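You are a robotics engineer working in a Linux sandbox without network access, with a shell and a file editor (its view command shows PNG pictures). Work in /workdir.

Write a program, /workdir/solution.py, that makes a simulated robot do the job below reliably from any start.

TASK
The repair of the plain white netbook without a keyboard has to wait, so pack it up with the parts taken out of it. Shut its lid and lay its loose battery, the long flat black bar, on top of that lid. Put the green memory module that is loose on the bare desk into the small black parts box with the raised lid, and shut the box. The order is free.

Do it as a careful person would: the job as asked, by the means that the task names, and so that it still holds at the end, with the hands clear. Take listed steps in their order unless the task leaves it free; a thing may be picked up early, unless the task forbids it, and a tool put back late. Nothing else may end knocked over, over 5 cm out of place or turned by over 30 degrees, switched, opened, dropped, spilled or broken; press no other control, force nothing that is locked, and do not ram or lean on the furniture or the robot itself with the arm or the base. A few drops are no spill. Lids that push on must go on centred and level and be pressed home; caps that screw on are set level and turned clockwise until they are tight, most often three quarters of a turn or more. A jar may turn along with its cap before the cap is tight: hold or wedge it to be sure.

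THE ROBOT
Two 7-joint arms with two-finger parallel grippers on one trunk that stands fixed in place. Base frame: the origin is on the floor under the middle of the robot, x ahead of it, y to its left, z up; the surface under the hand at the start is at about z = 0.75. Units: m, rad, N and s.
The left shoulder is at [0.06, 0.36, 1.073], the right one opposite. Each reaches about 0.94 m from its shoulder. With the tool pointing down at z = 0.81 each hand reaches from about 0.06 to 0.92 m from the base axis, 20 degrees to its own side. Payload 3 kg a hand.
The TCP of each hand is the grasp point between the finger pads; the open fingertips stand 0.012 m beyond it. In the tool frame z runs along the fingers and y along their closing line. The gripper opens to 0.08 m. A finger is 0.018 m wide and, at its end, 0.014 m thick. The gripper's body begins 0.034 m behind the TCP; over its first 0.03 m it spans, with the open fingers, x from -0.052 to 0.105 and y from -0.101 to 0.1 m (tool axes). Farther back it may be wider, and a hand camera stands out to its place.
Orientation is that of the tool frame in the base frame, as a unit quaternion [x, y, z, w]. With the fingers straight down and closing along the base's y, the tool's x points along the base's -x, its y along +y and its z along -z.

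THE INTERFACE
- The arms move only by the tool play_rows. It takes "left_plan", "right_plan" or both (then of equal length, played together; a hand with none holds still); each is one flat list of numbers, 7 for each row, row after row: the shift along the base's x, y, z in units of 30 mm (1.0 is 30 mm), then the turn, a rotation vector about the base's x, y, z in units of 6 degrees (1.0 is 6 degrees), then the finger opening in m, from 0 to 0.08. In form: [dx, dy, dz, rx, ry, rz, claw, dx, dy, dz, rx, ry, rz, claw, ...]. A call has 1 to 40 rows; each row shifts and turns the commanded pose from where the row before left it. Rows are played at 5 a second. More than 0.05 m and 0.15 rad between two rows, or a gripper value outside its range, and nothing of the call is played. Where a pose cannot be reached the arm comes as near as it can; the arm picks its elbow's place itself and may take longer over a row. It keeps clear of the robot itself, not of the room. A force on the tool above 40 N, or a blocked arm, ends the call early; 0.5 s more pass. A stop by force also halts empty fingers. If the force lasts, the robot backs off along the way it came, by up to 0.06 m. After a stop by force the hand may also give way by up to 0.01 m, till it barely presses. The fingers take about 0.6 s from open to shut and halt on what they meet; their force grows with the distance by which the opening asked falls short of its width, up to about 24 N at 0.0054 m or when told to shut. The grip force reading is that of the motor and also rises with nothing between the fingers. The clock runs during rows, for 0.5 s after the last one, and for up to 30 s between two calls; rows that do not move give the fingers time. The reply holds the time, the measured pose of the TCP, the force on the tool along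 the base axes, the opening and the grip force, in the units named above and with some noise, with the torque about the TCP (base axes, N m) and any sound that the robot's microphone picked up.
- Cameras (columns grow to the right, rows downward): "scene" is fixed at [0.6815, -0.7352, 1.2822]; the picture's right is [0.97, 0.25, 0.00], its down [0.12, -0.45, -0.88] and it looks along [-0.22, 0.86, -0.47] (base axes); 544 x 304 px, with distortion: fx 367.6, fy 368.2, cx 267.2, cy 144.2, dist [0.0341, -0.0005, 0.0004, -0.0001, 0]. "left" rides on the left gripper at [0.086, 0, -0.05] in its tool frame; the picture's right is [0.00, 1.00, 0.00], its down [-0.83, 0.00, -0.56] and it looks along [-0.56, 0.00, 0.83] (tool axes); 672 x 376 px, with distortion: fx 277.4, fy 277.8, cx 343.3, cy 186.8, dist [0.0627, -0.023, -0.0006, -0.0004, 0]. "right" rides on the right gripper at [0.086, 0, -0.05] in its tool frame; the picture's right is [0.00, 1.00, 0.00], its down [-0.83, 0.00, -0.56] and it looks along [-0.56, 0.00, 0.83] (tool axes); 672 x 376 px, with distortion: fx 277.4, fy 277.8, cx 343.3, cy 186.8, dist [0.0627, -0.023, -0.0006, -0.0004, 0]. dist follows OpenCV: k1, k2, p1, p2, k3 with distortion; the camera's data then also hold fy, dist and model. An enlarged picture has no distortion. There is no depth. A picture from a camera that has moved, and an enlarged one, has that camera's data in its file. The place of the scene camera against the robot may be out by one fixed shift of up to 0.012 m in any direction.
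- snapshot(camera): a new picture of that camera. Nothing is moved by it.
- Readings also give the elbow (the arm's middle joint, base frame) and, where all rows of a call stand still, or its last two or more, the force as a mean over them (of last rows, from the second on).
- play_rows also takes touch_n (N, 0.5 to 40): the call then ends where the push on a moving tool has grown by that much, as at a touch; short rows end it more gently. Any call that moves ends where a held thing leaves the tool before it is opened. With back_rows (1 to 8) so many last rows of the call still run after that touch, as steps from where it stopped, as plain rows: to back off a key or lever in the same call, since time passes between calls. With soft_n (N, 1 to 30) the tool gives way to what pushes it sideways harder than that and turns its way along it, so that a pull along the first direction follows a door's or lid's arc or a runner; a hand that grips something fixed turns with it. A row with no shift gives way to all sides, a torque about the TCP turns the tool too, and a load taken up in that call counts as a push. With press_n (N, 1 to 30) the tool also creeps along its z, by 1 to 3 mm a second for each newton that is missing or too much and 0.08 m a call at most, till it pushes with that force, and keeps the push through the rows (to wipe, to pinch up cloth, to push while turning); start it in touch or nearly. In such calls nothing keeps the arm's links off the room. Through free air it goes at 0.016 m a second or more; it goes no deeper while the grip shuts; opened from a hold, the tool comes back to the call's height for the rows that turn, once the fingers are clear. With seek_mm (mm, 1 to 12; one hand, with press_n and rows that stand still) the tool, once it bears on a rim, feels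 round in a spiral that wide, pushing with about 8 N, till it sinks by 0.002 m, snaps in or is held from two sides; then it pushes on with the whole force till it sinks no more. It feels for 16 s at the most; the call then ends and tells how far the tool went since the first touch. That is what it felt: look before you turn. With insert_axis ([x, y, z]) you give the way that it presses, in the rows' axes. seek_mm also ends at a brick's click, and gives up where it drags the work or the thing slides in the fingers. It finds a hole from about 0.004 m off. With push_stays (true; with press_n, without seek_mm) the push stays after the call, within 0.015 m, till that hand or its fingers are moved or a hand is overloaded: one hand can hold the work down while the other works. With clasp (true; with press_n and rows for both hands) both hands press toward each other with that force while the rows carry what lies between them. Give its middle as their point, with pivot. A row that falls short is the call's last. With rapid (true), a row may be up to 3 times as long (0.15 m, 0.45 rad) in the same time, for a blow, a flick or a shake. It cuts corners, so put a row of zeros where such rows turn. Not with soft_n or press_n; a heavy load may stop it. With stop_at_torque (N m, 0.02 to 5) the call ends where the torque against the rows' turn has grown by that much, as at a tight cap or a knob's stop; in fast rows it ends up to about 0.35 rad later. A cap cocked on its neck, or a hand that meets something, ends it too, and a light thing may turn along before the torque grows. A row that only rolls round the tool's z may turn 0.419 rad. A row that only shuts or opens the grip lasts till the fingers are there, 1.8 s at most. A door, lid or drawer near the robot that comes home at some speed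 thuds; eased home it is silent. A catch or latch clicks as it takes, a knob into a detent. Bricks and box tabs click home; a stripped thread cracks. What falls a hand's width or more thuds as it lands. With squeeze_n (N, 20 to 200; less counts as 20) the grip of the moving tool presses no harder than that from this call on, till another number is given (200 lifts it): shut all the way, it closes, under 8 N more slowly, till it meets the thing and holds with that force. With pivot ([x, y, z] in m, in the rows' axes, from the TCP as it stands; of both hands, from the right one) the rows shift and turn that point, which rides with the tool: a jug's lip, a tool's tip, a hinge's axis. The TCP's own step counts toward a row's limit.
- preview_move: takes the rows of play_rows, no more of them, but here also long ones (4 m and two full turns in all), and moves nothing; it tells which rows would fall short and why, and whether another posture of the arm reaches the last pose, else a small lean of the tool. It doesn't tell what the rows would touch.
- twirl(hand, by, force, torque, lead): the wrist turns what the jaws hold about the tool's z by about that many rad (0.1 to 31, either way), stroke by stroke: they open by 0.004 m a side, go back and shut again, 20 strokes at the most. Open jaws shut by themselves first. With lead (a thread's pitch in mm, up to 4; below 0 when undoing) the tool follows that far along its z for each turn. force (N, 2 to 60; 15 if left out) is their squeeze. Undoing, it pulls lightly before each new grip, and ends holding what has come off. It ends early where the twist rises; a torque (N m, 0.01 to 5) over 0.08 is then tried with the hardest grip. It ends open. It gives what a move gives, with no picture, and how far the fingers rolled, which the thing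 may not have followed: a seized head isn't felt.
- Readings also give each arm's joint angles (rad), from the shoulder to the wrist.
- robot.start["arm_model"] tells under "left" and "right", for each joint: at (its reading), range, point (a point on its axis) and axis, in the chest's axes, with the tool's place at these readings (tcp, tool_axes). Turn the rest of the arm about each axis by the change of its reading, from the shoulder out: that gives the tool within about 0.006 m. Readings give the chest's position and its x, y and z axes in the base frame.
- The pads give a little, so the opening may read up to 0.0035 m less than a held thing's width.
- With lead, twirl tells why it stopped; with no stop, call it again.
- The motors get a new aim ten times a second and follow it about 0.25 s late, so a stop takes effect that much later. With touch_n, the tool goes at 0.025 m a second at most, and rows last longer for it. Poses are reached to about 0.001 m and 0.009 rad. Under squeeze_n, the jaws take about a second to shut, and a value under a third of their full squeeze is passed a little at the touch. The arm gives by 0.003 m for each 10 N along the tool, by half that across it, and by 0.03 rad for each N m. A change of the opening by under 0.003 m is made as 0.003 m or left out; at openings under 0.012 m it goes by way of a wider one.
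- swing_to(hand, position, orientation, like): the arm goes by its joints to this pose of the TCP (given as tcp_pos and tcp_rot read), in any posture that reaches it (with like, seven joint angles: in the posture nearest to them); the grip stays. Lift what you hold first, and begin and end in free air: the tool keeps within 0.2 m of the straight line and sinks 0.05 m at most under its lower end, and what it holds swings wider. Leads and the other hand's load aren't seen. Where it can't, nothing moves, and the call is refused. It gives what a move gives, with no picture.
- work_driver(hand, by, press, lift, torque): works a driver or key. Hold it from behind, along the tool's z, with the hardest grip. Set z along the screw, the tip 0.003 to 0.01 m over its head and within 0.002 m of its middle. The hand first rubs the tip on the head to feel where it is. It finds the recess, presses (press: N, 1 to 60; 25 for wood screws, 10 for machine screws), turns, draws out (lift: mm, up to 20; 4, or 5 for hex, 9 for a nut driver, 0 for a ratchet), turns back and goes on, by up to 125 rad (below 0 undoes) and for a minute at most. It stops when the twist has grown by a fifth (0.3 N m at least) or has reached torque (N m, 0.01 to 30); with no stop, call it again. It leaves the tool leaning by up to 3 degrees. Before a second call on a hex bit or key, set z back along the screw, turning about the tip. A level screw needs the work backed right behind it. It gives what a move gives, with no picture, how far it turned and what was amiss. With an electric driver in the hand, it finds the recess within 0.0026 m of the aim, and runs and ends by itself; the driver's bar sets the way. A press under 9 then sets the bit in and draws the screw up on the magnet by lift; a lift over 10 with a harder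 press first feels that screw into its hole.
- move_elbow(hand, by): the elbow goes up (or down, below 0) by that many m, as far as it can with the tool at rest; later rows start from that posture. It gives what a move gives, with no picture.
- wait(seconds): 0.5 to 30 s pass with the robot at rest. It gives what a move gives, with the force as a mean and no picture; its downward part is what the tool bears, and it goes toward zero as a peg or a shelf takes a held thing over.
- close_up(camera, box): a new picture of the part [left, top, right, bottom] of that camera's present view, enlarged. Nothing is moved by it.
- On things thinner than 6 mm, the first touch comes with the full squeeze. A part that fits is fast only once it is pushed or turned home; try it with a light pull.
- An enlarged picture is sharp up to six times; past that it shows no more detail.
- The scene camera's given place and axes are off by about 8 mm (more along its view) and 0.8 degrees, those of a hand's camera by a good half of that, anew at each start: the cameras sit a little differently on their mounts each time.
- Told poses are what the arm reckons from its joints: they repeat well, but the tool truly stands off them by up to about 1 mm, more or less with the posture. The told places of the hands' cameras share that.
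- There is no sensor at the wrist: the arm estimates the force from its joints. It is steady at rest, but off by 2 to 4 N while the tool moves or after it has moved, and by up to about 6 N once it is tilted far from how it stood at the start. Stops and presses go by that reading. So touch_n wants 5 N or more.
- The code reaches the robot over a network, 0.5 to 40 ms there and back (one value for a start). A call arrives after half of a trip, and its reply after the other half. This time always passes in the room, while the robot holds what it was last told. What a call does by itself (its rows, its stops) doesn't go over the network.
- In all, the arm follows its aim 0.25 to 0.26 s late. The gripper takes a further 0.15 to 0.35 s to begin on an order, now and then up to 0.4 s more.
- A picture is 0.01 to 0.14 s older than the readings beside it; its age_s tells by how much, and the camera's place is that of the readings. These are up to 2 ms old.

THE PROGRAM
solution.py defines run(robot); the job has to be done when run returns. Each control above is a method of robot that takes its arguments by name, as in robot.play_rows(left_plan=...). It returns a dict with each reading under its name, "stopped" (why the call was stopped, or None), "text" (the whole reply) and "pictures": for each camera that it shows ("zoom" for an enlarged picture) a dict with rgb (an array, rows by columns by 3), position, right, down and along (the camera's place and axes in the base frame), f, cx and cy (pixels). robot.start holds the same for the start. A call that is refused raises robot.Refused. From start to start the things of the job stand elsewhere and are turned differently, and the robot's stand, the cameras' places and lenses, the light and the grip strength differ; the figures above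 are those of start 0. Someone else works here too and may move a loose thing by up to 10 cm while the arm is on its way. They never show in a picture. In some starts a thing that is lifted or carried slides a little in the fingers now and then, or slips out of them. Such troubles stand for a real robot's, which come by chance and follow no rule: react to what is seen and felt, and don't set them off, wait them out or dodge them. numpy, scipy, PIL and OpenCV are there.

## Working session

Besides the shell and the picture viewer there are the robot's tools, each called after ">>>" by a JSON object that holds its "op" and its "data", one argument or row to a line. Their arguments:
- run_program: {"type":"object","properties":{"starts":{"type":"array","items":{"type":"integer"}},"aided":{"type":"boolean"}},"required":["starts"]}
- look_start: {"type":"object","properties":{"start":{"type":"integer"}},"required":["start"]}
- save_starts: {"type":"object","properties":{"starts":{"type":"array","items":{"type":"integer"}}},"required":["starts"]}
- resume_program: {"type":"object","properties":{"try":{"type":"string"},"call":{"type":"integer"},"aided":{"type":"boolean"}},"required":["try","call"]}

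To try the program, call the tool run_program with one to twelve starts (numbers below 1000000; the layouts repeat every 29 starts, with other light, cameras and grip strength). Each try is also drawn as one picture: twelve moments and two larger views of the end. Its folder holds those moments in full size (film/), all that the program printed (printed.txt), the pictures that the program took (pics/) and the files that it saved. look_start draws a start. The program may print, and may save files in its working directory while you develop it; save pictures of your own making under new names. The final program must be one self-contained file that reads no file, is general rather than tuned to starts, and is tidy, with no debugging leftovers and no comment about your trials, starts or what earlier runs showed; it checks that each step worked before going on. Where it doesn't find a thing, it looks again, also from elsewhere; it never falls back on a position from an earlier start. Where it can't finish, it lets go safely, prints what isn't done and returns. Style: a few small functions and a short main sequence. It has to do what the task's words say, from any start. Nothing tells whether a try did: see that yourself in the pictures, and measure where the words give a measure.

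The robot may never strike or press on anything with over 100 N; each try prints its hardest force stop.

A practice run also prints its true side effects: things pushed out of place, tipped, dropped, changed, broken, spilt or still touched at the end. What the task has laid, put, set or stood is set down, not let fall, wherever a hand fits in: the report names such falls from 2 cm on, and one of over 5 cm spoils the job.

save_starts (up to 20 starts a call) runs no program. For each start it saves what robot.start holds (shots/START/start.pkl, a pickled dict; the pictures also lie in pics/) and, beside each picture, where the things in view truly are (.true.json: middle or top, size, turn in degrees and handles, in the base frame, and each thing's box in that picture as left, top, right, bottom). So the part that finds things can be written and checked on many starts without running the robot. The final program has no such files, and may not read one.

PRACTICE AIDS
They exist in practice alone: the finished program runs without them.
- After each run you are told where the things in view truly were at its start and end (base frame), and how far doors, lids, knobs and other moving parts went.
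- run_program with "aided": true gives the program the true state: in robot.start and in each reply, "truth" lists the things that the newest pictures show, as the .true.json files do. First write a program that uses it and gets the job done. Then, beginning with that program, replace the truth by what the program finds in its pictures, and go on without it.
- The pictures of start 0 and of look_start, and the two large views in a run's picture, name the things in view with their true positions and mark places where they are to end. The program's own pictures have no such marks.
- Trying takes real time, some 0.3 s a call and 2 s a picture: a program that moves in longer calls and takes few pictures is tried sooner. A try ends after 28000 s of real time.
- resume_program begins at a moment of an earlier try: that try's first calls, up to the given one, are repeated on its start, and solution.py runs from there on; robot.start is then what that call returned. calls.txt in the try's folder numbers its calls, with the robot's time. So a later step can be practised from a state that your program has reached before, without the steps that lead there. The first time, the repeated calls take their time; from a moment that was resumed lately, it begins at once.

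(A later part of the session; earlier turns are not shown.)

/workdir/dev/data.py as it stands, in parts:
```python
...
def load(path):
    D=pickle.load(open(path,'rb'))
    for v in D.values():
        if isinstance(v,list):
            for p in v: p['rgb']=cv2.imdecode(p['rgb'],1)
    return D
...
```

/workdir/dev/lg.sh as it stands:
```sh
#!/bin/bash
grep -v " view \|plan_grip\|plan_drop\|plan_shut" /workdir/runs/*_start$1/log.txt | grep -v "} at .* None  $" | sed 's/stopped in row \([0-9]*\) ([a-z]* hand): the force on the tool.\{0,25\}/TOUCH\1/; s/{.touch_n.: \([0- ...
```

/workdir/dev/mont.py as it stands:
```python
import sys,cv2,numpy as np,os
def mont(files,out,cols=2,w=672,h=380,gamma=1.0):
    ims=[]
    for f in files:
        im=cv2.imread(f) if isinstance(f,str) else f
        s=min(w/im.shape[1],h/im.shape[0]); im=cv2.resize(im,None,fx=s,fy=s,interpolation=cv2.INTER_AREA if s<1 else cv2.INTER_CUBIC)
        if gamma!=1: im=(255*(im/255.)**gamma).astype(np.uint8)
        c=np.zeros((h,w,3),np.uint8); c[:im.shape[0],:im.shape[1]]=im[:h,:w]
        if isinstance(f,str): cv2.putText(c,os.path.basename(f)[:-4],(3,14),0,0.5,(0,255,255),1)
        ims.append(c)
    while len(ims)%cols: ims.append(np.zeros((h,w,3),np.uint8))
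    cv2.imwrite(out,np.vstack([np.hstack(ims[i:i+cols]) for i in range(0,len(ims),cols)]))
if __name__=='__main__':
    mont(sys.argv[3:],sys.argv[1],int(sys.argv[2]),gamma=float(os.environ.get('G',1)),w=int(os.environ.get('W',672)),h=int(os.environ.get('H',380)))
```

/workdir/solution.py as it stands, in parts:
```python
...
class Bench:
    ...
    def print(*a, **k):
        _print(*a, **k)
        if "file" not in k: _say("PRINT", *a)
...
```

```bash
cd /workdir/dev; for s in 317 316 295 311 291 292 307; do echo == $s; grep -B2 "held thing left" ../runs/013_start$s/log.txt | grep " play " | sed 's/  */ /g; s/stopped in row/row/; s/(.* hand): the held.*/SLIP/; s/F \[[^]]*\]//' | cut -c1-150;  done; ./lg.sh 298 150 | tail -42 | head -30
```

```text
== 317
 258 play right t 176.8 {} at [ 0.55 -0.229 0.766 -0.006 0.002 -0.008]  open 0.0459 None 
 261 play right t 180.0 {} at [ 0.55 -0.229 0.848 -0.006 -0.002 -0.004]  open 0.0346 row 8 SLIP
 361 play right t 266.7 {} at [ 0.567 -0.227 0.765 -0.002 -0.002 0. ]  open 0.0461 None 
 365 play right t 271.3 {} at [ 0.567 -0.227 0.915 -0.002 0.002 -0. ]  open 0.0362 row 14 SLIP
== 316
 229 play right t 173.5 {} at [ 0.551 -0.231 0.765 0.002 0.006 -0.002]  open 0.0459 None 
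 231 play right t 176.0 {} at [ 0.55 -0.232 0.81 0.002 0. 0. ]  open 0.0212 row 4 SLIP
 450 play right t 363.4 {} at [ 0.533 -0.237 0.765 -0.008 0.004 -0. ]  open 0.0459 None 
 454 play right t 366.2 {} at [ 0.532 -0.237 0.82 -0.01 -0. -0.004]  open 0.0 row 5 SLIP
 840 play right t 700.5 {} at [ 0.341 -0.171 0.868 1.574 0. -0.003]  open 0.0298 None 
 844 play right t 705.5 {} at [ 0.701 -0.072 0.907 -0.153 0.161 0.038]  open 0.0 row 23 SLIP
== 295
 425 play right t 322.1 {'touch_n': 6} at [ 0.735 -0.016 0.808 0.37 0.136 0.113]  open 0.0 row 11 SLIP
 597 play left t 472.0 {} at [ 0.717 -0.023 0.912 0.188 0.002 0. ]  open 0.0297 None 
 599 play left t 473.5 {} at [ 0.719 -0.022 0.914 0.255 -0.023 0.009]  open 0.0198 row 6 SLIP
== 311
 308 play right t 213.2 {} at [ 0.65 -0.227 0.765 0.004 0.004 0. ]  open 0.0459 None 
 311 play right t 216.1 {} at [ 0.65 -0.227 0.832 0.006 0.006 0. ]  open 0.0172 row 6 SLIP
 722 play right t 550.5 {} at [ 0.447 -0.128 0.764 1.596 0.003 0. ]  open 0.0298 None 
 725 play right t 553.0 {} at [ 0.447 -0.129 0.807 1.593 -0.003 -0. ]  open 0.0 row 4 SLIP
== 291
 411 play left t 319.7 {} at [ 0.337 -0.089 0.867 -1.562 -0.001 0.001]  open 0.0297 None 
 417 play left t 324.8 {} at [0.707 0.019 0.907 0.685 0.139 0.058]  open 0.0 row 24 SLIP
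== 292
 517 play right t 389.3 {} at [ 0.341 -0.149 0.865 1.576 0.004 0.001]  open 0.0299 None 
 523 play right t 395.0 {} at [ 0.749 -0.084 0.924 3.43 0.106 -0.132]  open 0.0 row 27 SLIP
== 307
 461 play left t 318.4 {} at [ 0.337 -0.12 0.762 -4.71 0. -0. ]  open 0.0299 None 
 464 play left t 321.4 {} at [ 0.337 -0.12 0.84 -4.71 0.001 -0.001]  open 0.0 row 7 SLIP
 259 find battery 3 views r 0.13 -> 153 [ 0.602 -0.225 0.758 -0.003 -0. -0. -0. ]
 291 confirm battery here 31 [-0.001 -0.001 0.001 -0.002 -0.005 0. -0. ]
 293 find battery 1 views r 0.12 -> 31 [ 0.601 -0.226 0.759 -0.005 -0.006 0. -0. ]
 298 play right t 211.1 tn6 at [ 0.602 -0.229 0.763 -0.004 -0.002 0. ] F [-0.7, 0.1, 0.2] open 0.0619 TOUCH21
 303 picked right offset 0.000 opening 0.062
 313 confirm netbook here -25 [0. 0. 0. 0. 0. 0. 0.]
 318 play right t 230.3 tn6 at [ 0.367 0.2 0.803 2.428 0.001 -0.003] F [0.1, -0.4, -2.1] open 0.0459 TOUCH15
 341 find netbook 3 views r 0.13 -> 207 [ 0.366 0.2 0.751 2.066 0.002 -0.009 -0.02 ]
 345 find battery 3 views r 0.13 -> 112 [ 0.366 0.198 0.787 2.421 0.005 -0.004 -0. ]
 352 find box 6 views r 0.48 -> 70 [ 0.857 -0.021 0.751 0.78 0.006 0.002 1.785]
 396 find box 6 views r 0.13 -> 255 [ 0.849 -0.02 0.752 0.777 0.006 -0.016 1.747]
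 405 find module 6 views r 0.48 -> 38 [ 0.388 -0.151 0.75 1.556 0.001 0.001 -0. ]
 425 find module 3 views r 0.13 -> 71 [ 0.392 -0.151 0.749 1.57 0. -0. 0. ]
 458 confirm module here 25 [ 0.001 0.002 0.001 -0.007 0. -0. 0. ]
 459 find module 1 views r 0.12 -> 25 [ 0.393 -0.148 0.749 1.563 0. -0. 0. ]
 463 play right t 345.9 tn6 at [ 0.392 -0.17 0.762 1.565 0.003 -0.006] F [-0.1, -0.2, -1.1] open 0.0539 TOUCH14
 469 PRINT Setback: the grip missed the module
 506 find box 6 views r 0.13 -> 265 [ 0.849 -0.02 0.753 0.776 0.004 -0.011 1.757]
 523 find module 3 views r 0.13 -> 54 [ 0.422 -0.094 0.751 1.512 -0. 0. 0. ]
 572 confirm module here 25 [-0.001 0.001 -0.004 -0.002 0. 0. -0. ]
 572 find module 1 views r 0.12 -> 25 [ 0.42 -0.094 0.746 1.51 0. 0. 0. ]
 575 play right t 433.9 tn6 at [ 0.416 -0.113 0.774 1.506 -0. -0.006] F [-1.5, -2.3, -1.3] open 0.0459 TOUCH2
 582 PRINT Setback: the grip missed the module
 615 find box 6 views r 0.13 -> 277 [ 0.849 -0.02 0.753 0.776 0.002 -0.011 1.756]
 661 find module 6 views r 0.13 -> 140 [ 0.419 -0.097 0.747 1.515 0. -0.001 -0. ]
 724 confirm module here 25 [ 0.002 0.004 -0.001 -0.008 0. 0. -0. ]
 725 find module 1 views r 0.12 -> 25 [ 0.421 -0.094 0.747 1.504 0.001 0. -0. ]
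 728 play right t 548.0 tn6 at [ 0.417 -0.116 0.768 1.514 0.001 0.001] F [-1.5, -1.7, -0.1] open 0.0384 TOUCH7
 733 PRINT Setback: the grip missed the module
 764 find box 6 views r 0.13 -> 261 [ 0.849 -0.02 0.753 0.777 0.003 -0.012 1.757]
```

```bash
cd /workdir/dev; grep -v " view \|plan_drop\|plan_grip" ../runs/013_start298/log.txt | awk '$1>=572 && $1<=582 || $1>=724 && $1<=733 || $1>764' | sed 's/  */ /g' | cut -c1-190 | head -34; grep " view " ../runs/013_start298/log.txt | awk '$1>=500 && $1<=730' | cut -c1-60 | tail -22 | tr '\n' ';'
```

```text
 572 confirm memory module here 25 [-0.001 0.001 -0.004 -0.002 0. 0. -0. ]
 572 find memory module 1 views r 0.12 -> 25 [ 0.42 -0.094 0.746 1.51 0. 0. 0. ]
 574 play right t 432.9 {'touch_n': 6} at [ 0.417 -0.113 0.775 1.506 -0. -0.006] F [-1.7, -2.8, -0.9] open 0.046 None 
 575 play right t 433.9 {'touch_n': 6} at [ 0.416 -0.113 0.774 1.506 -0. -0.006] F [-1.5, -2.3, -1.3] open 0.0459 stopped in row 2 (right hand): the force on the tool changed by as muc 
 578 play right t 436.2 {} at [ 0.416 -0.113 0.774 1.509 -0. -0.006] F [-1.7, -2.5, -1.2] open 0.0 None 
 579 play right t 438.4 {} at [ 0.416 -0.113 0.774 1.509 -0. -0.006] F [-1.6, -2.4, -1.2] open 0.012 None 
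 582 PRINT Setback: the grip missed the memory module
 724 confirm memory module here 25 [ 0.002 0.004 -0.001 -0.008 0. 0. -0. ]
 725 find memory module 1 views r 0.12 -> 25 [ 0.421 -0.094 0.747 1.504 0.001 0. -0. ]
 726 play right t 546.1 {'touch_n': 6} at [ 0.418 -0.116 0.774 1.514 0. 0.003] F [-1.6, -1.3, -1.5] open 0.0385 None 
 728 play right t 548.0 {'touch_n': 6} at [ 0.417 -0.116 0.768 1.514 0.001 0.001] F [-1.5, -1.7, -0.1] open 0.0384 stopped in row 7 (right hand): the force on the tool changed by as muc 
 730 play right t 550.1 {} at [ 0.417 -0.116 0.768 1.514 -0.002 -0.007] F [-1.1, -1.4, -0.3] open 0.0 None 
 731 play right t 552.5 {} at [ 0.417 -0.116 0.768 1.514 -0.002 -0.007] F [-1.1, -1.5, -0.3] open 0.012 None 
 733 PRINT Setback: the grip missed the memory module
 771 PRINT Setback: the left arm fell short
 774 find parts box 6 views r 0.13 -> 261 [ 0.849 -0.02 0.753 0.776 0.003 -0.011 1.756]
 776 PRINT Setback: the left arm fell short
 779 find parts box 6 views r 0.13 -> 269 [ 0.849 -0.02 0.753 0.776 0.003 -0.011 1.757]
 780 PRINT Setback: the left arm fell short
 783 find parts box 6 views r 0.13 -> 266 [ 0.849 -0.02 0.753 0.776 0.003 -0.011 1.757]
 784 PRINT Setback: the left arm fell short
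 787 find parts box 6 views r 0.13 -> 263 [ 0.849 -0.02 0.753 0.776 0.003 -0.011 1.756]
 789 PRINT Setback: the left arm fell short
 789 PRINT Not done: put the memory module into the box
 789 PRINT Not done: shut the box
 793 end
  511 view 41 right [ 0.318 -0.079  1.021];  514 view 42 right [ 0.37  -0.252  1.021];  517 view 43 right [ 0.493 -0.12   1.021];  572 view 44 right [ 0.412 -0.2    0.884];  590 view 45 left [ 0.697 -0.07   1.049];  593 view 46 left [0.745 0.123 1.051];  597 view 47 left [ 0.898 -0.01   1.051];  605 view 48 right [0.713 0.044 1.051];  609 view 49 right [ 0.754 -0.152  1.051];  612 view 50 right [ 0.909 -0.027  1.051];  626 view 51 left [ 0.327 -0.137  1.02 ];  630 view 52 left [0.434 0.009 1.02 ];  634 view 53 left [ 0.504 -0.157  1.02 ];  642 view 54 right [ 0.342 -0.03   1.021];  646 view 55 right [ 0.407 -0.197  1.02 ];  649 view 56 right [ 0.52  -0.057  1.021];  724 view 57 right [ 0.413 -0.203  0.882];
```

```bash
cd /workdir/dev; awk '$1>=733 && $1<=777' ../runs/013_start298/log.txt | cut -c1-120; tail -22 ../runs/013_start298/calls.txt | tr '\n' ';'; for s in 292 295; do echo; echo == $s;  ./lg.sh $s 150 | sed -n '/picked right offset.*/,$p' | tail -n +6 | grep -v "1 views" | head -32; done
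```

```text
  733 PRINT Setback: the grip missed the memory module
  739 view 58 left [ 0.696 -0.071  1.05 ]
  742 view 59 left [0.744 0.121 1.052]
  745 view 60 left [ 0.899 -0.01   1.05 ]
  750 view 61 right [0.712 0.043 1.049]
  754 view 62 right [ 0.755 -0.152  1.052]
  757 view 63 right [ 0.907 -0.026  1.051]
  764 find parts box 6 views r 0.13 -> 261 [ 0.849 -0.02   0.753  0.777  0.003 -0.012  1.757]
  771 PRINT Setback: the left arm fell short
  774 find parts box 6 views r 0.13 -> 261 [ 0.849 -0.02   0.753  0.776  0.003 -0.011  1.756]
  776 PRINT Setback: the left arm fell short
182 557.7 s play_rows;183 560.8 s play_rows;184 565.0 s play_rows;185 565.0 s snapshot;186 569.0 s play_rows;187 569.0 s snapshot;188 573.4 s play_rows;189 573.5 s snapshot;190 579.6 s play_rows;191 583.6 s play_rows;192 583.6 s snapshot;193 587.6 s play_rows;194 587.6 s snapshot;195 592.0 s play_rows;196 592.1 s snapshot;197 600.9 s play_rows;198 606.0 s play_rows;199 609.2 s play_rows;200 612.3 s play_rows;201 615.5 s play_rows;202 618.7 s play_rows;203 622.2 s play_rows;
== 292
 285 find battery 3 views r 0.13 -> 142 [ 0.315 0.198 0.782 2.089 0.001 -0.002 0. ]
 289 find box 6 views r 0.48 -> 78 [ 0.802 -0.075 0.75 2.385 0.001 0.013 1.878]
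 327 find box 6 views r 0.13 -> 116 [ 0.804 -0.074 0.749 2.412 0.012 0.015 1.83 ]
 331 find module 6 views r 0.48 -> 38 [ 0.344 -0.152 0.743 1.578 0.001 0.001 -0. ]
 349 find module 3 views r 0.13 -> 63 [ 0.341 -0.149 0.736 1.57 0. -0. 0. ]
 396 confirm module here 33 [ 0.002 0.013 -0.005 0.002 0. 0.002 0. ]
 398 PRINT Setback: the module seems to have moved
 438 find box 6 views r 0.13 -> 161 [ 0.803 -0.074 0.749 2.407 0.018 0.016 1.872]
 456 find module 3 views r 0.13 -> 63 [ 0.342 -0.149 0.735 1.574 0. -0. 0. ]
 505 confirm module here 37 [ 0.002 0.01 -0.005 0.001 -0. 0.003 -0. ]
 511 play right t 382.7 tn6 at [ 0.342 -0.149 0.762 1.576 0. -0. ] F [-0.6, 0.3, 0.6] open 0.054 TOUCH13
 514 picked right offset 0.000 opening 0.054
 523 play right t 395.0 {} at [ 0.749 -0.084 0.924 3.43 0.106 -0.132] F [0.6, 1.2, -2.2] open 0.0 stopped in row 27 (right hand): the held thing left 
 523 PRINT Setback: the right arm stopped: stopped in row 27 (right hand): the held thing left the tool; the commanded pose is now the measured one
 570 find box 6 views r 0.13 -> 146 [ 0.804 -0.074 0.75 2.408 0.02 0.016 1.866]
 585 find module 3 views r 0.13 -> -2 [ 0.212 -0.047 0.82 2.618 0. 0. 0. ]
 599 find module 3 views r 0.13 -> -8 [ 0.464 -0.023 0.87 2.304 0. 0. 0. ]
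 631 find module 6 views r 0.48 -> 55 [ 0.797 -0.106 0.757 2.79 0.002 0. -0. ]
 633 find module 6 views r 0.13 -> 115 [ 0.801 -0.106 0.76 2.778 0.004 0. -0. ]
 654 play right t 523.4 tn8 at [ 0.819 -0.113 0.85 2.777 -0.004 -0.001] F [0.0, 0.7, -0.3] open 0.054 TOUCH13
 654 PRINT Setback: the right arm stopped: TOUCH13s asked; the commanded pose now lies on the row's line, as far along as the tool got
 697 find box 6 views r 0.13 -> 117 [ 0.804 -0.074 0.75 2.413 0.014 0.014 1.833]
 706 find module 6 views r 0.13 -> 125 [ 0.801 -0.106 0.761 2.784 0.004 -0.001 -0. ]
 762 play right t 587.2 tn8 at [ 0.819 -0.115 0.849 2.782 -0.004 -0.013] F [0.8, -0.6, -0.6] open 0.054 TOUCH13
 762 PRINT Setback: the right arm stopped: TOUCH13s asked; the commanded pose now lies on the row's line, as far along as the tool got
 796 find box 6 views r 0.13 -> 147 [ 0.803 -0.074 0.749 2.414 0.02 0.017 1.872]
 799 find module 6 views r 0.13 -> 125 [ 0.801 -0.105 0.758 2.79 0.004 -0. -0. ]
 829 play right t 651.3 tn8 at [ 0.819 -0.112 0.849 2.78 -0.001 -0.008] F [0.6, 1.3, -0.2] open 0.054 TOUCH13
 829 PRINT Setback: the right arm stopped: TOUCH13s asked; the commanded pose now lies on the row's line, as far along as the tool got
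 862 find box 6 views r 0.13 -> 164 [ 0.802 -0.072 0.75 2.416 0.02 0.017 1.873]
 864 find module 6 views r 0.13 -> 125 [ 0.8 -0.104 0.761 2.791 0.004 -0. -0. ]
 887 play right t 712.6 tn8 at [ 0.817 -0.111 0.849 2.792 -0.001 -0.006] F [-0.2, 0.2, 0.2] open 0.054 TOUCH13

== 295
 286 find battery 3 views r 0.13 -> 142 [ 0.316 0.199 0.79 2.407 0.005 -0.004 -0. ]
 289 find box 6 views r 0.48 -> 235 [ 0.738 -0.015 0.752 5.107 -0.003 -0.001 1.716]
 327 find box 6 views r 0.13 -> 284 [ 0.738 -0.015 0.751 5.114 0.002 -0.001 1.742]
 330 find module 6 views r 0.48 -> 32 [ 0.346 -0.152 0.762 1.578 0.001 -0. 0. ]
 351 find module 3 views r 0.13 -> 65 [ 0.34 -0.15 0.747 1.571 0.001 -0. 0. ]
 395 confirm module here 40 [-0.003 0.008 -0.003 0.003 0. 0.003 0. ]
 400 play right t 305.1 tn6 at [ 0.345 -0.15 0.762 1.574 0.003 0.003] F [1.6, 0.3, -1.9] open 0.046 TOUCH13
 403 picked right offset 0.000 opening 0.046
 413 confirm box here 47 [ 0.004 0.006 0. 0.011 -0.001 0.006 -0.067]
 425 play right t 322.1 tn6 at [ 0.735 -0.016 0.808 0.37 0.136 0.113] F [-0.7, 0.9, -0.7] open 0.0 stopped in row 11 (right hand): the held thing left
 425 PRINT Setback: something is in the way of the module
 465 find box 6 views r 0.13 -> 303 [ 0.738 -0.014 0.751 5.114 -0.003 -0.002 1.734]
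 481 find module 3 views r 0.13 -> -3 [ 0.21 -0.052 0.82 2.409 0. 0. 0. ]
 497 find module 3 views r 0.13 -> -10 [ 0.466 -0.024 0.87 1.676 0. 0. 0. ]
 532 find module 6 views r 0.48 -> 54 [ 0.732 -0.017 0.77 0.203 0.002 -0. -0. ]
 535 find module 6 views r 0.13 -> 126 [ 0.736 -0.015 0.762 3.334 0. 0.001 -0. ]
 581 confirm module here 40 [-0.007 -0.006 0.004 -0.02 -0.001 -0. -0. ]
 588 play left t 465.0 tn6 at [ 0.718 -0.023 0.771 0.194 0. 0. ] F [-1.2, -1.4, 2.0] open 0.0455 TOUCH19
 594 picked left offset 0.019 opening 0.046
 599 play left t 473.5 {} at [ 0.719 -0.022 0.914 0.255 -0.023 0.009] F [-1.1, -1.3, 0.7] open 0.0198 stopped in row 6 (left hand): the held thing lef
 599 PRINT Setback: the left arm stopped: stopped in row 6 (left hand): the held thing left the tool; the commanded pose is now the measured one
 607 play left t 487.7 tn6 at [ 0.717 -0.022 0.774 0.182 0.002 -0.002] F [-0.3, -0.9, 0.8] open 0.0 TOUCH13
 640 find box 6 views r 0.13 -> 287 [ 0.738 -0.013 0.751 5.11 -0.002 -0.002 1.741]
 643 find module 6 views r 0.13 -> 111 [ 0.734 -0.018 0.765 3.391 -0. 0.001 0. ]
 672 confirm module here 42 [-0.009 -0.005 0.003 0.002 -0.003 -0. 0. ]
 678 play left t 560.1 tn6 at [ 0.727 -0.025 0.774 0.249 0.005 -0.005] F [-0.4, -0.3, 3.3] open 0.046 TOUCH19
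 688 PRINT Setback: the grip missed the module
 731 find box 6 views r 0.13 -> 291 [ 0.738 -0.013 0.751 5.107 0.001 -0.004 1.746]
 740 find module 6 views r 0.13 -> 115 [ 0.735 -0.019 0.765 0.267 -0.001 0.001 0. ]
 793 confirm module here 37 [ 0.002 0.007 -0.006 0.007 0. -0. 0. ]
 800 play right t 635.7 tn6 at [ 0.718 -0.027 0.771 0.263 0.003 -0.006] F [0.0, 1.7, 2.1] open 0.0455 TOUCH21
 804 picked right offset 0.019 opening 0.046
```

```bash
cd /workdir/dev; cat > probe.py <<'E'

def run(robot):
    np.set_printoptions(precision=3, suppress=True, linewidth=200)
    print(robot.start["text"][:1500])
E
cat sol.py probe.py > ../solution.py
```

```text
(no output)
```

>>> {"op": "resume_program", "data": {
  "try": "013_start298",
  "call": 198
}}

```text
start 298: the program ran to its end; ended at 606 s after 0 calls; force stops 0; side effects: none; picture: runs/014_start298/film.png
truly, at the start (base frame, m): plain netbook lid middle [0.498, 0.272, 0.843], turned to 134.3 degrees (shut 0.0, open 115.0); netbook battery middle [0.6, -0.225, 0.759], turned 0.0 degrees; plain netbook middle [0.37, 0.202, 0.761], turned -61.0 degrees; memory module middle [0.39, -0.15, 0.752], turned -90.0 degrees; parts box middle [0.848, -0.02, 0.767], turned 45.0 degrees; parts box lid middle [0.801, 0.028, 0.835], turned to 99.0 degrees (shut 0.0, open 105.0); volume dial middle [0.728, 0.322, 0.869], turned to 60.0 degrees (shut 0.0, open 240.0); mode switch middle [0.755, 0.329, 0.866], slid to 0.0 (shut 0.0, open 0.018); disc lid middle [0.739, 0.232, 0.865], turned to -0.0 degrees (shut 0.0, open 80.0); tuning dial middle [0.728, 0.142, 0.869], turned to 60.0 degrees (shut 0.0, open 240.0); stickered netbook lid middle [0.548, -0.032, 0.782], turned to -0.0 degrees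 (shut 0.0, open 115.0); cross bit middle [0.63, -0.265, 0.758], turned -90.0 degrees; wire loop middle [0.738, -0.159, 0.752], turned -90.0 degrees; stickered netbook top cover middle [0.543, -0.033, 0.765], turned -80.0 degrees; play button middle [0.756, 0.144, 0.863], slid to -0.0 (shut 0.0, open 0.002); carrying handle middle [0.804, 0.232, 0.85], turned to -0.0 degrees (shut 0.0, open 90.0)
truly, at the end (base frame, m): plain netbook lid middle [0.368, 0.2, 0.783], turned to -0.0 degrees (shut 0.0, open 115.0); netbook battery middle [0.367, 0.199, 0.797], turned 139.0 degrees; plain netbook middle [0.368, 0.2, 0.761], turned -61.0 degrees; memory module middle [0.417, -0.097, 0.752], turned -93.0 degrees; parts box middle [0.848, -0.02, 0.767], turned 45.0 degrees; parts box lid middle [0.801, 0.028, 0.835], turned to 99.0 degrees (shut 0.0, open 105.0); stickered netbook right touchpad button middle [0.459, -0.069, 0.775], slid to -0.0 (shut 0.0, open 0.001); stickered netbook lid middle [0.548, -0.032, 0.782], turned to -0.0 degrees (shut 0.0, open 115.0); stickered netbook top cover middle [0.543, -0.033, 0.765], turned -80.0 degrees; stickered netbook middle [0.555, -0.031, 0.762], turned -80.0 degrees; plain netbook top cover middle [0.363, 0.198, 0.765], turned -61.0 degrees; toothbrush middle [0.442, -0.533, 0.756], turned 21.0 degrees; dusting brush middle [0.418, -0.481, 0.756], turned 23.0 degrees; screw tin middle [0.443, -0.286, 0.764], turned -90.0 degrees; long flat screwdriver middle [0.484, -0.566, 0.763], turned 30.0 degrees; tuning dial middle [0.728, 0.142, 0.869], turned to 60.0 degrees (shut 0.0, open 240.0)
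truly, parts that move: plain netbook lid turns from 0 (shut) to 115 (open) degrees: 134.3 at the start, -0 to 134.3 on the way, -0 at the end; parts box lid turns from 0 (shut) to 105 (open) degrees: 99 at the start, 99 to 99 on the way, 99 at the end; volume dial turns from 0 (shut) to 240 (open) degrees: 60 at the start, 60 to 60 on the way, 60 at the end; mode switch slides from 0 (shut) to 18 (open) mm: 0 at the start, 0 to 0 on the way, 0 at the end; disc lid turns from 0 (shut) to 80 (open) degrees: -0 at the start, -0 to -0 on the way, -0 at the end; tuning dial turns from 0 (shut) to 240 (open) degrees: 60 at the start, 60 to 60 on the way, 60 at the end; stickered netbook lid turns from 0 (shut) to 115 (open) degrees: -0 at the start, -0 to -0 on the way, -0 at the end; play button slides from 0 (shut) to 2 (open) mm: -0 at the start, -0 to -0 on the way, -0 at the end
t: 606.0
left_tcp_pos: [0.3934, 0.0027, 0.9837]
left_tcp_rot: [-0.168, 0.985, -0.01, -0.047]
left_force: [-0.7, -2.4, 0.1]
left_torque: [0.25, 0.02, 0.0]
left_opening: 0.0796
left_gripper_force: 0.0
left_joint angles: [-0.003, -0.058, 0.796, 2.351, 0.168, 0.876, 1.018]
left_elbow: [0.1, 0.301, 1.3918]
left hand out of reach, approached as far as the arm can: row 15 (row 15: the arm would meet the other arm; short by 0.037 m and 0.017 rad)
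right_tcp_pos: [0.3799, -0.5196, 1.1008]
right_tcp_rot: [0.004, 1.0, -0.003, 0.003]
right_force: [-0.1, -0.7, -1.4]
right_torque: [0.0, -0.2, -0.26]
right_opening: 0.0796
right_gripper_force: 0.0
right_joint angles: [-1.813, -1.312, 0.932, 2.494, 0.904, 1.709, -1.295]
right_elbow: [0.195, -0.092, 1.2011]
left joints allow a turn about the tool's z of: [4.538, -1.047]
chest position: [0.0002, 0.0001, 1.0729]
chest axes: [[1.0, -0.0001, 0.0], [0.0001, 1.0, 0.0], [0.0, 0.0, 1.0]]
```

```bash
cd /workdir/dev; cat > probe.py <<'E'

def run(robot):
    out = open("probe.txt", "w")
    r = robot.start
    for name, s, like in (("right", -1, [0.248, 0.106, 0.087, 1.801, -0.01, 1.236, 0.337]), ("right", -1, [0.248, 0.106, 0.087, 1.801, -0.01, 1.236, 0.337]), ("left", 1, [0.038, -0.387, 0.052, 2.262, 0.021, 1.267, 0.08])):
        try:
            r = robot.swing_to(hand=name, position=[0.38, 0.52 * s, 1.1], orientation=[0, 1, 0, 0], like=like)
            print(r["t"], r["stopped"], r[name + "_joint angles"], r[name + "_elbow"], r[name + "_tcp_pos"], file=out)
        except robot.Refused as e: print("refused", e, file=out)
E
cat sol.py probe.py > ../solution.py
```

```text
(no output)
```

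>>> {"op": "resume_program", "data": {
  "try": "013_start298",
  "call": 198
}}

```text
start 298: the program ran to its end; ended at 613 s after 3 calls; force stops 0; side effects: none; picture: runs/015_start298/film.png
truly, at the start (base frame, m): plain netbook lid middle [0.498, 0.272, 0.843], turned to 134.3 degrees (shut 0.0, open 115.0); netbook battery middle [0.6, -0.225, 0.759], turned 0.0 degrees; plain netbook middle [0.37, 0.202, 0.761], turned -61.0 degrees; memory module middle [0.39, -0.15, 0.752], turned -90.0 degrees; parts box middle [0.848, -0.02, 0.767], turned 45.0 degrees; parts box lid middle [0.801, 0.028, 0.835], turned to 99.0 degrees (shut 0.0, open 105.0); volume dial middle [0.728, 0.322, 0.869], turned to 60.0 degrees (shut 0.0, open 240.0); mode switch middle [0.755, 0.329, 0.866], slid to 0.0 (shut 0.0, open 0.018); disc lid middle [0.739, 0.232, 0.865], turned to -0.0 degrees (shut 0.0, open 80.0); tuning dial middle [0.728, 0.142, 0.869], turned to 60.0 degrees (shut 0.0, open 240.0); stickered netbook lid middle [0.548, -0.032, 0.782], turned to -0.0 degrees (shut 0.0, open 115.0); cross bit middle [0.63, -0.265, 0.758], turned -90.0 degrees; wire loop middle [0.738, -0.159, 0.752], turned -90.0 degrees; stickered netbook top cover middle [0.543, -0.033, 0.765], turned -80.0 degrees; play button middle [0.756, 0.144, 0.863], slid to -0.0 (shut 0.0, open 0.002); carrying handle middle [0.804, 0.232, 0.85], turned to -0.0 degrees (shut 0.0, open 90.0)
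truly, at the end (base frame, m): plain netbook lid middle [0.368, 0.2, 0.783], turned to -0.0 degrees (shut 0.0, open 115.0); netbook battery middle [0.367, 0.199, 0.797], turned 139.0 degrees; plain netbook middle [0.368, 0.2, 0.761], turned -61.0 degrees; memory module middle [0.417, -0.097, 0.752], turned -93.0 degrees; parts box middle [0.848, -0.02, 0.767], turned 45.0 degrees; parts box lid middle [0.801, 0.028, 0.835], turned to 99.0 degrees (shut 0.0, open 105.0); toothbrush middle [0.442, -0.533, 0.756], turned 21.0 degrees; dusting brush middle [0.418, -0.481, 0.756], turned 23.0 degrees; touchpad connector strip middle [0.424, 0.434, 0.75], turned -38.0 degrees; long flat screwdriver middle [0.484, -0.566, 0.763], turned 30.0 degrees; screw tin middle [0.443, -0.286, 0.764], turned -90.0 degrees; charging plug middle [0.636, -0.46, 0.756], turned 8.0 degrees; spare netbook keyboard middle [0.385, -0.78, 0.752], turned -86.0 degrees
truly, parts that move: plain netbook lid turns from 0 (shut) to 115 (open) degrees: 134.3 at the start, -0 to 134.3 on the way, -0 at the end; parts box lid turns from 0 (shut) to 105 (open) degrees: 99 at the start, 99 to 99 on the way, 99 at the end; volume dial turns from 0 (shut) to 240 (open) degrees: 60 at the start, 60 to 60 on the way, 60 at the end; mode switch slides from 0 (shut) to 18 (open) mm: 0 at the start, 0 to 0 on the way, 0 at the end; disc lid turns from 0 (shut) to 80 (open) degrees: -0 at the start, -0 to -0 on the way, -0 at the end; tuning dial turns from 0 (shut) to 240 (open) degrees: 60 at the start, 60 to 60 on the way, 60 at the end; stickered netbook lid turns from 0 (shut) to 115 (open) degrees: -0 at the start, -0 to -0 on the way, -0 at the end; play button slides from 0 (shut) to 2 (open) mm: -0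 at the start, -0 to -0 on the way, -0 at the end
```

```bash
cd /workdir/dev; cat $(ls -d ../runs/*_start298 | tail -1)/probe.txt; cat > maps.py <<'E'
import sys,pickle,glob,cv2,numpy as np
from mont import mont
ims=[]
for a in sys.argv[1:]:
    r,i=a.split(':'); M=pickle.load(open(glob.glob(f'/workdir/runs/{r}*')[0]+'/maps.pkl','rb'))
    ims.append(cv2.resize(cv2.applyColorMap(np.uint8(np.clip(M[int(i)]/130,0,1)*255),cv2.COLORMAP_TURBO)[::-1,::-1],None,fx=2,fy=2,interpolation=0))
mont(ims,'/workdir/view/m.png',3,480,420)
E
python3 maps.py 013_start308:1 013_start308:2 013_start310:2
```

```text
609.4 None [-0.115, -0.653, -0.305, 2.581, -0.194, 1.194, -0.291] [-0.0712, -0.3698, 1.372] [0.3806, -0.5201, 1.1002]
610.1 None [-0.115, -0.653, -0.305, 2.581, -0.194, 1.194, -0.291] [-0.0712, -0.3698, 1.372] [0.3804, -0.5199, 1.1004]
612.9 None [-0.113, -0.651, -0.305, 2.58, -0.195, 1.199, -0.288] [-0.0709, 0.37, 1.3721] [0.3795, 0.5198, 1.1]
```

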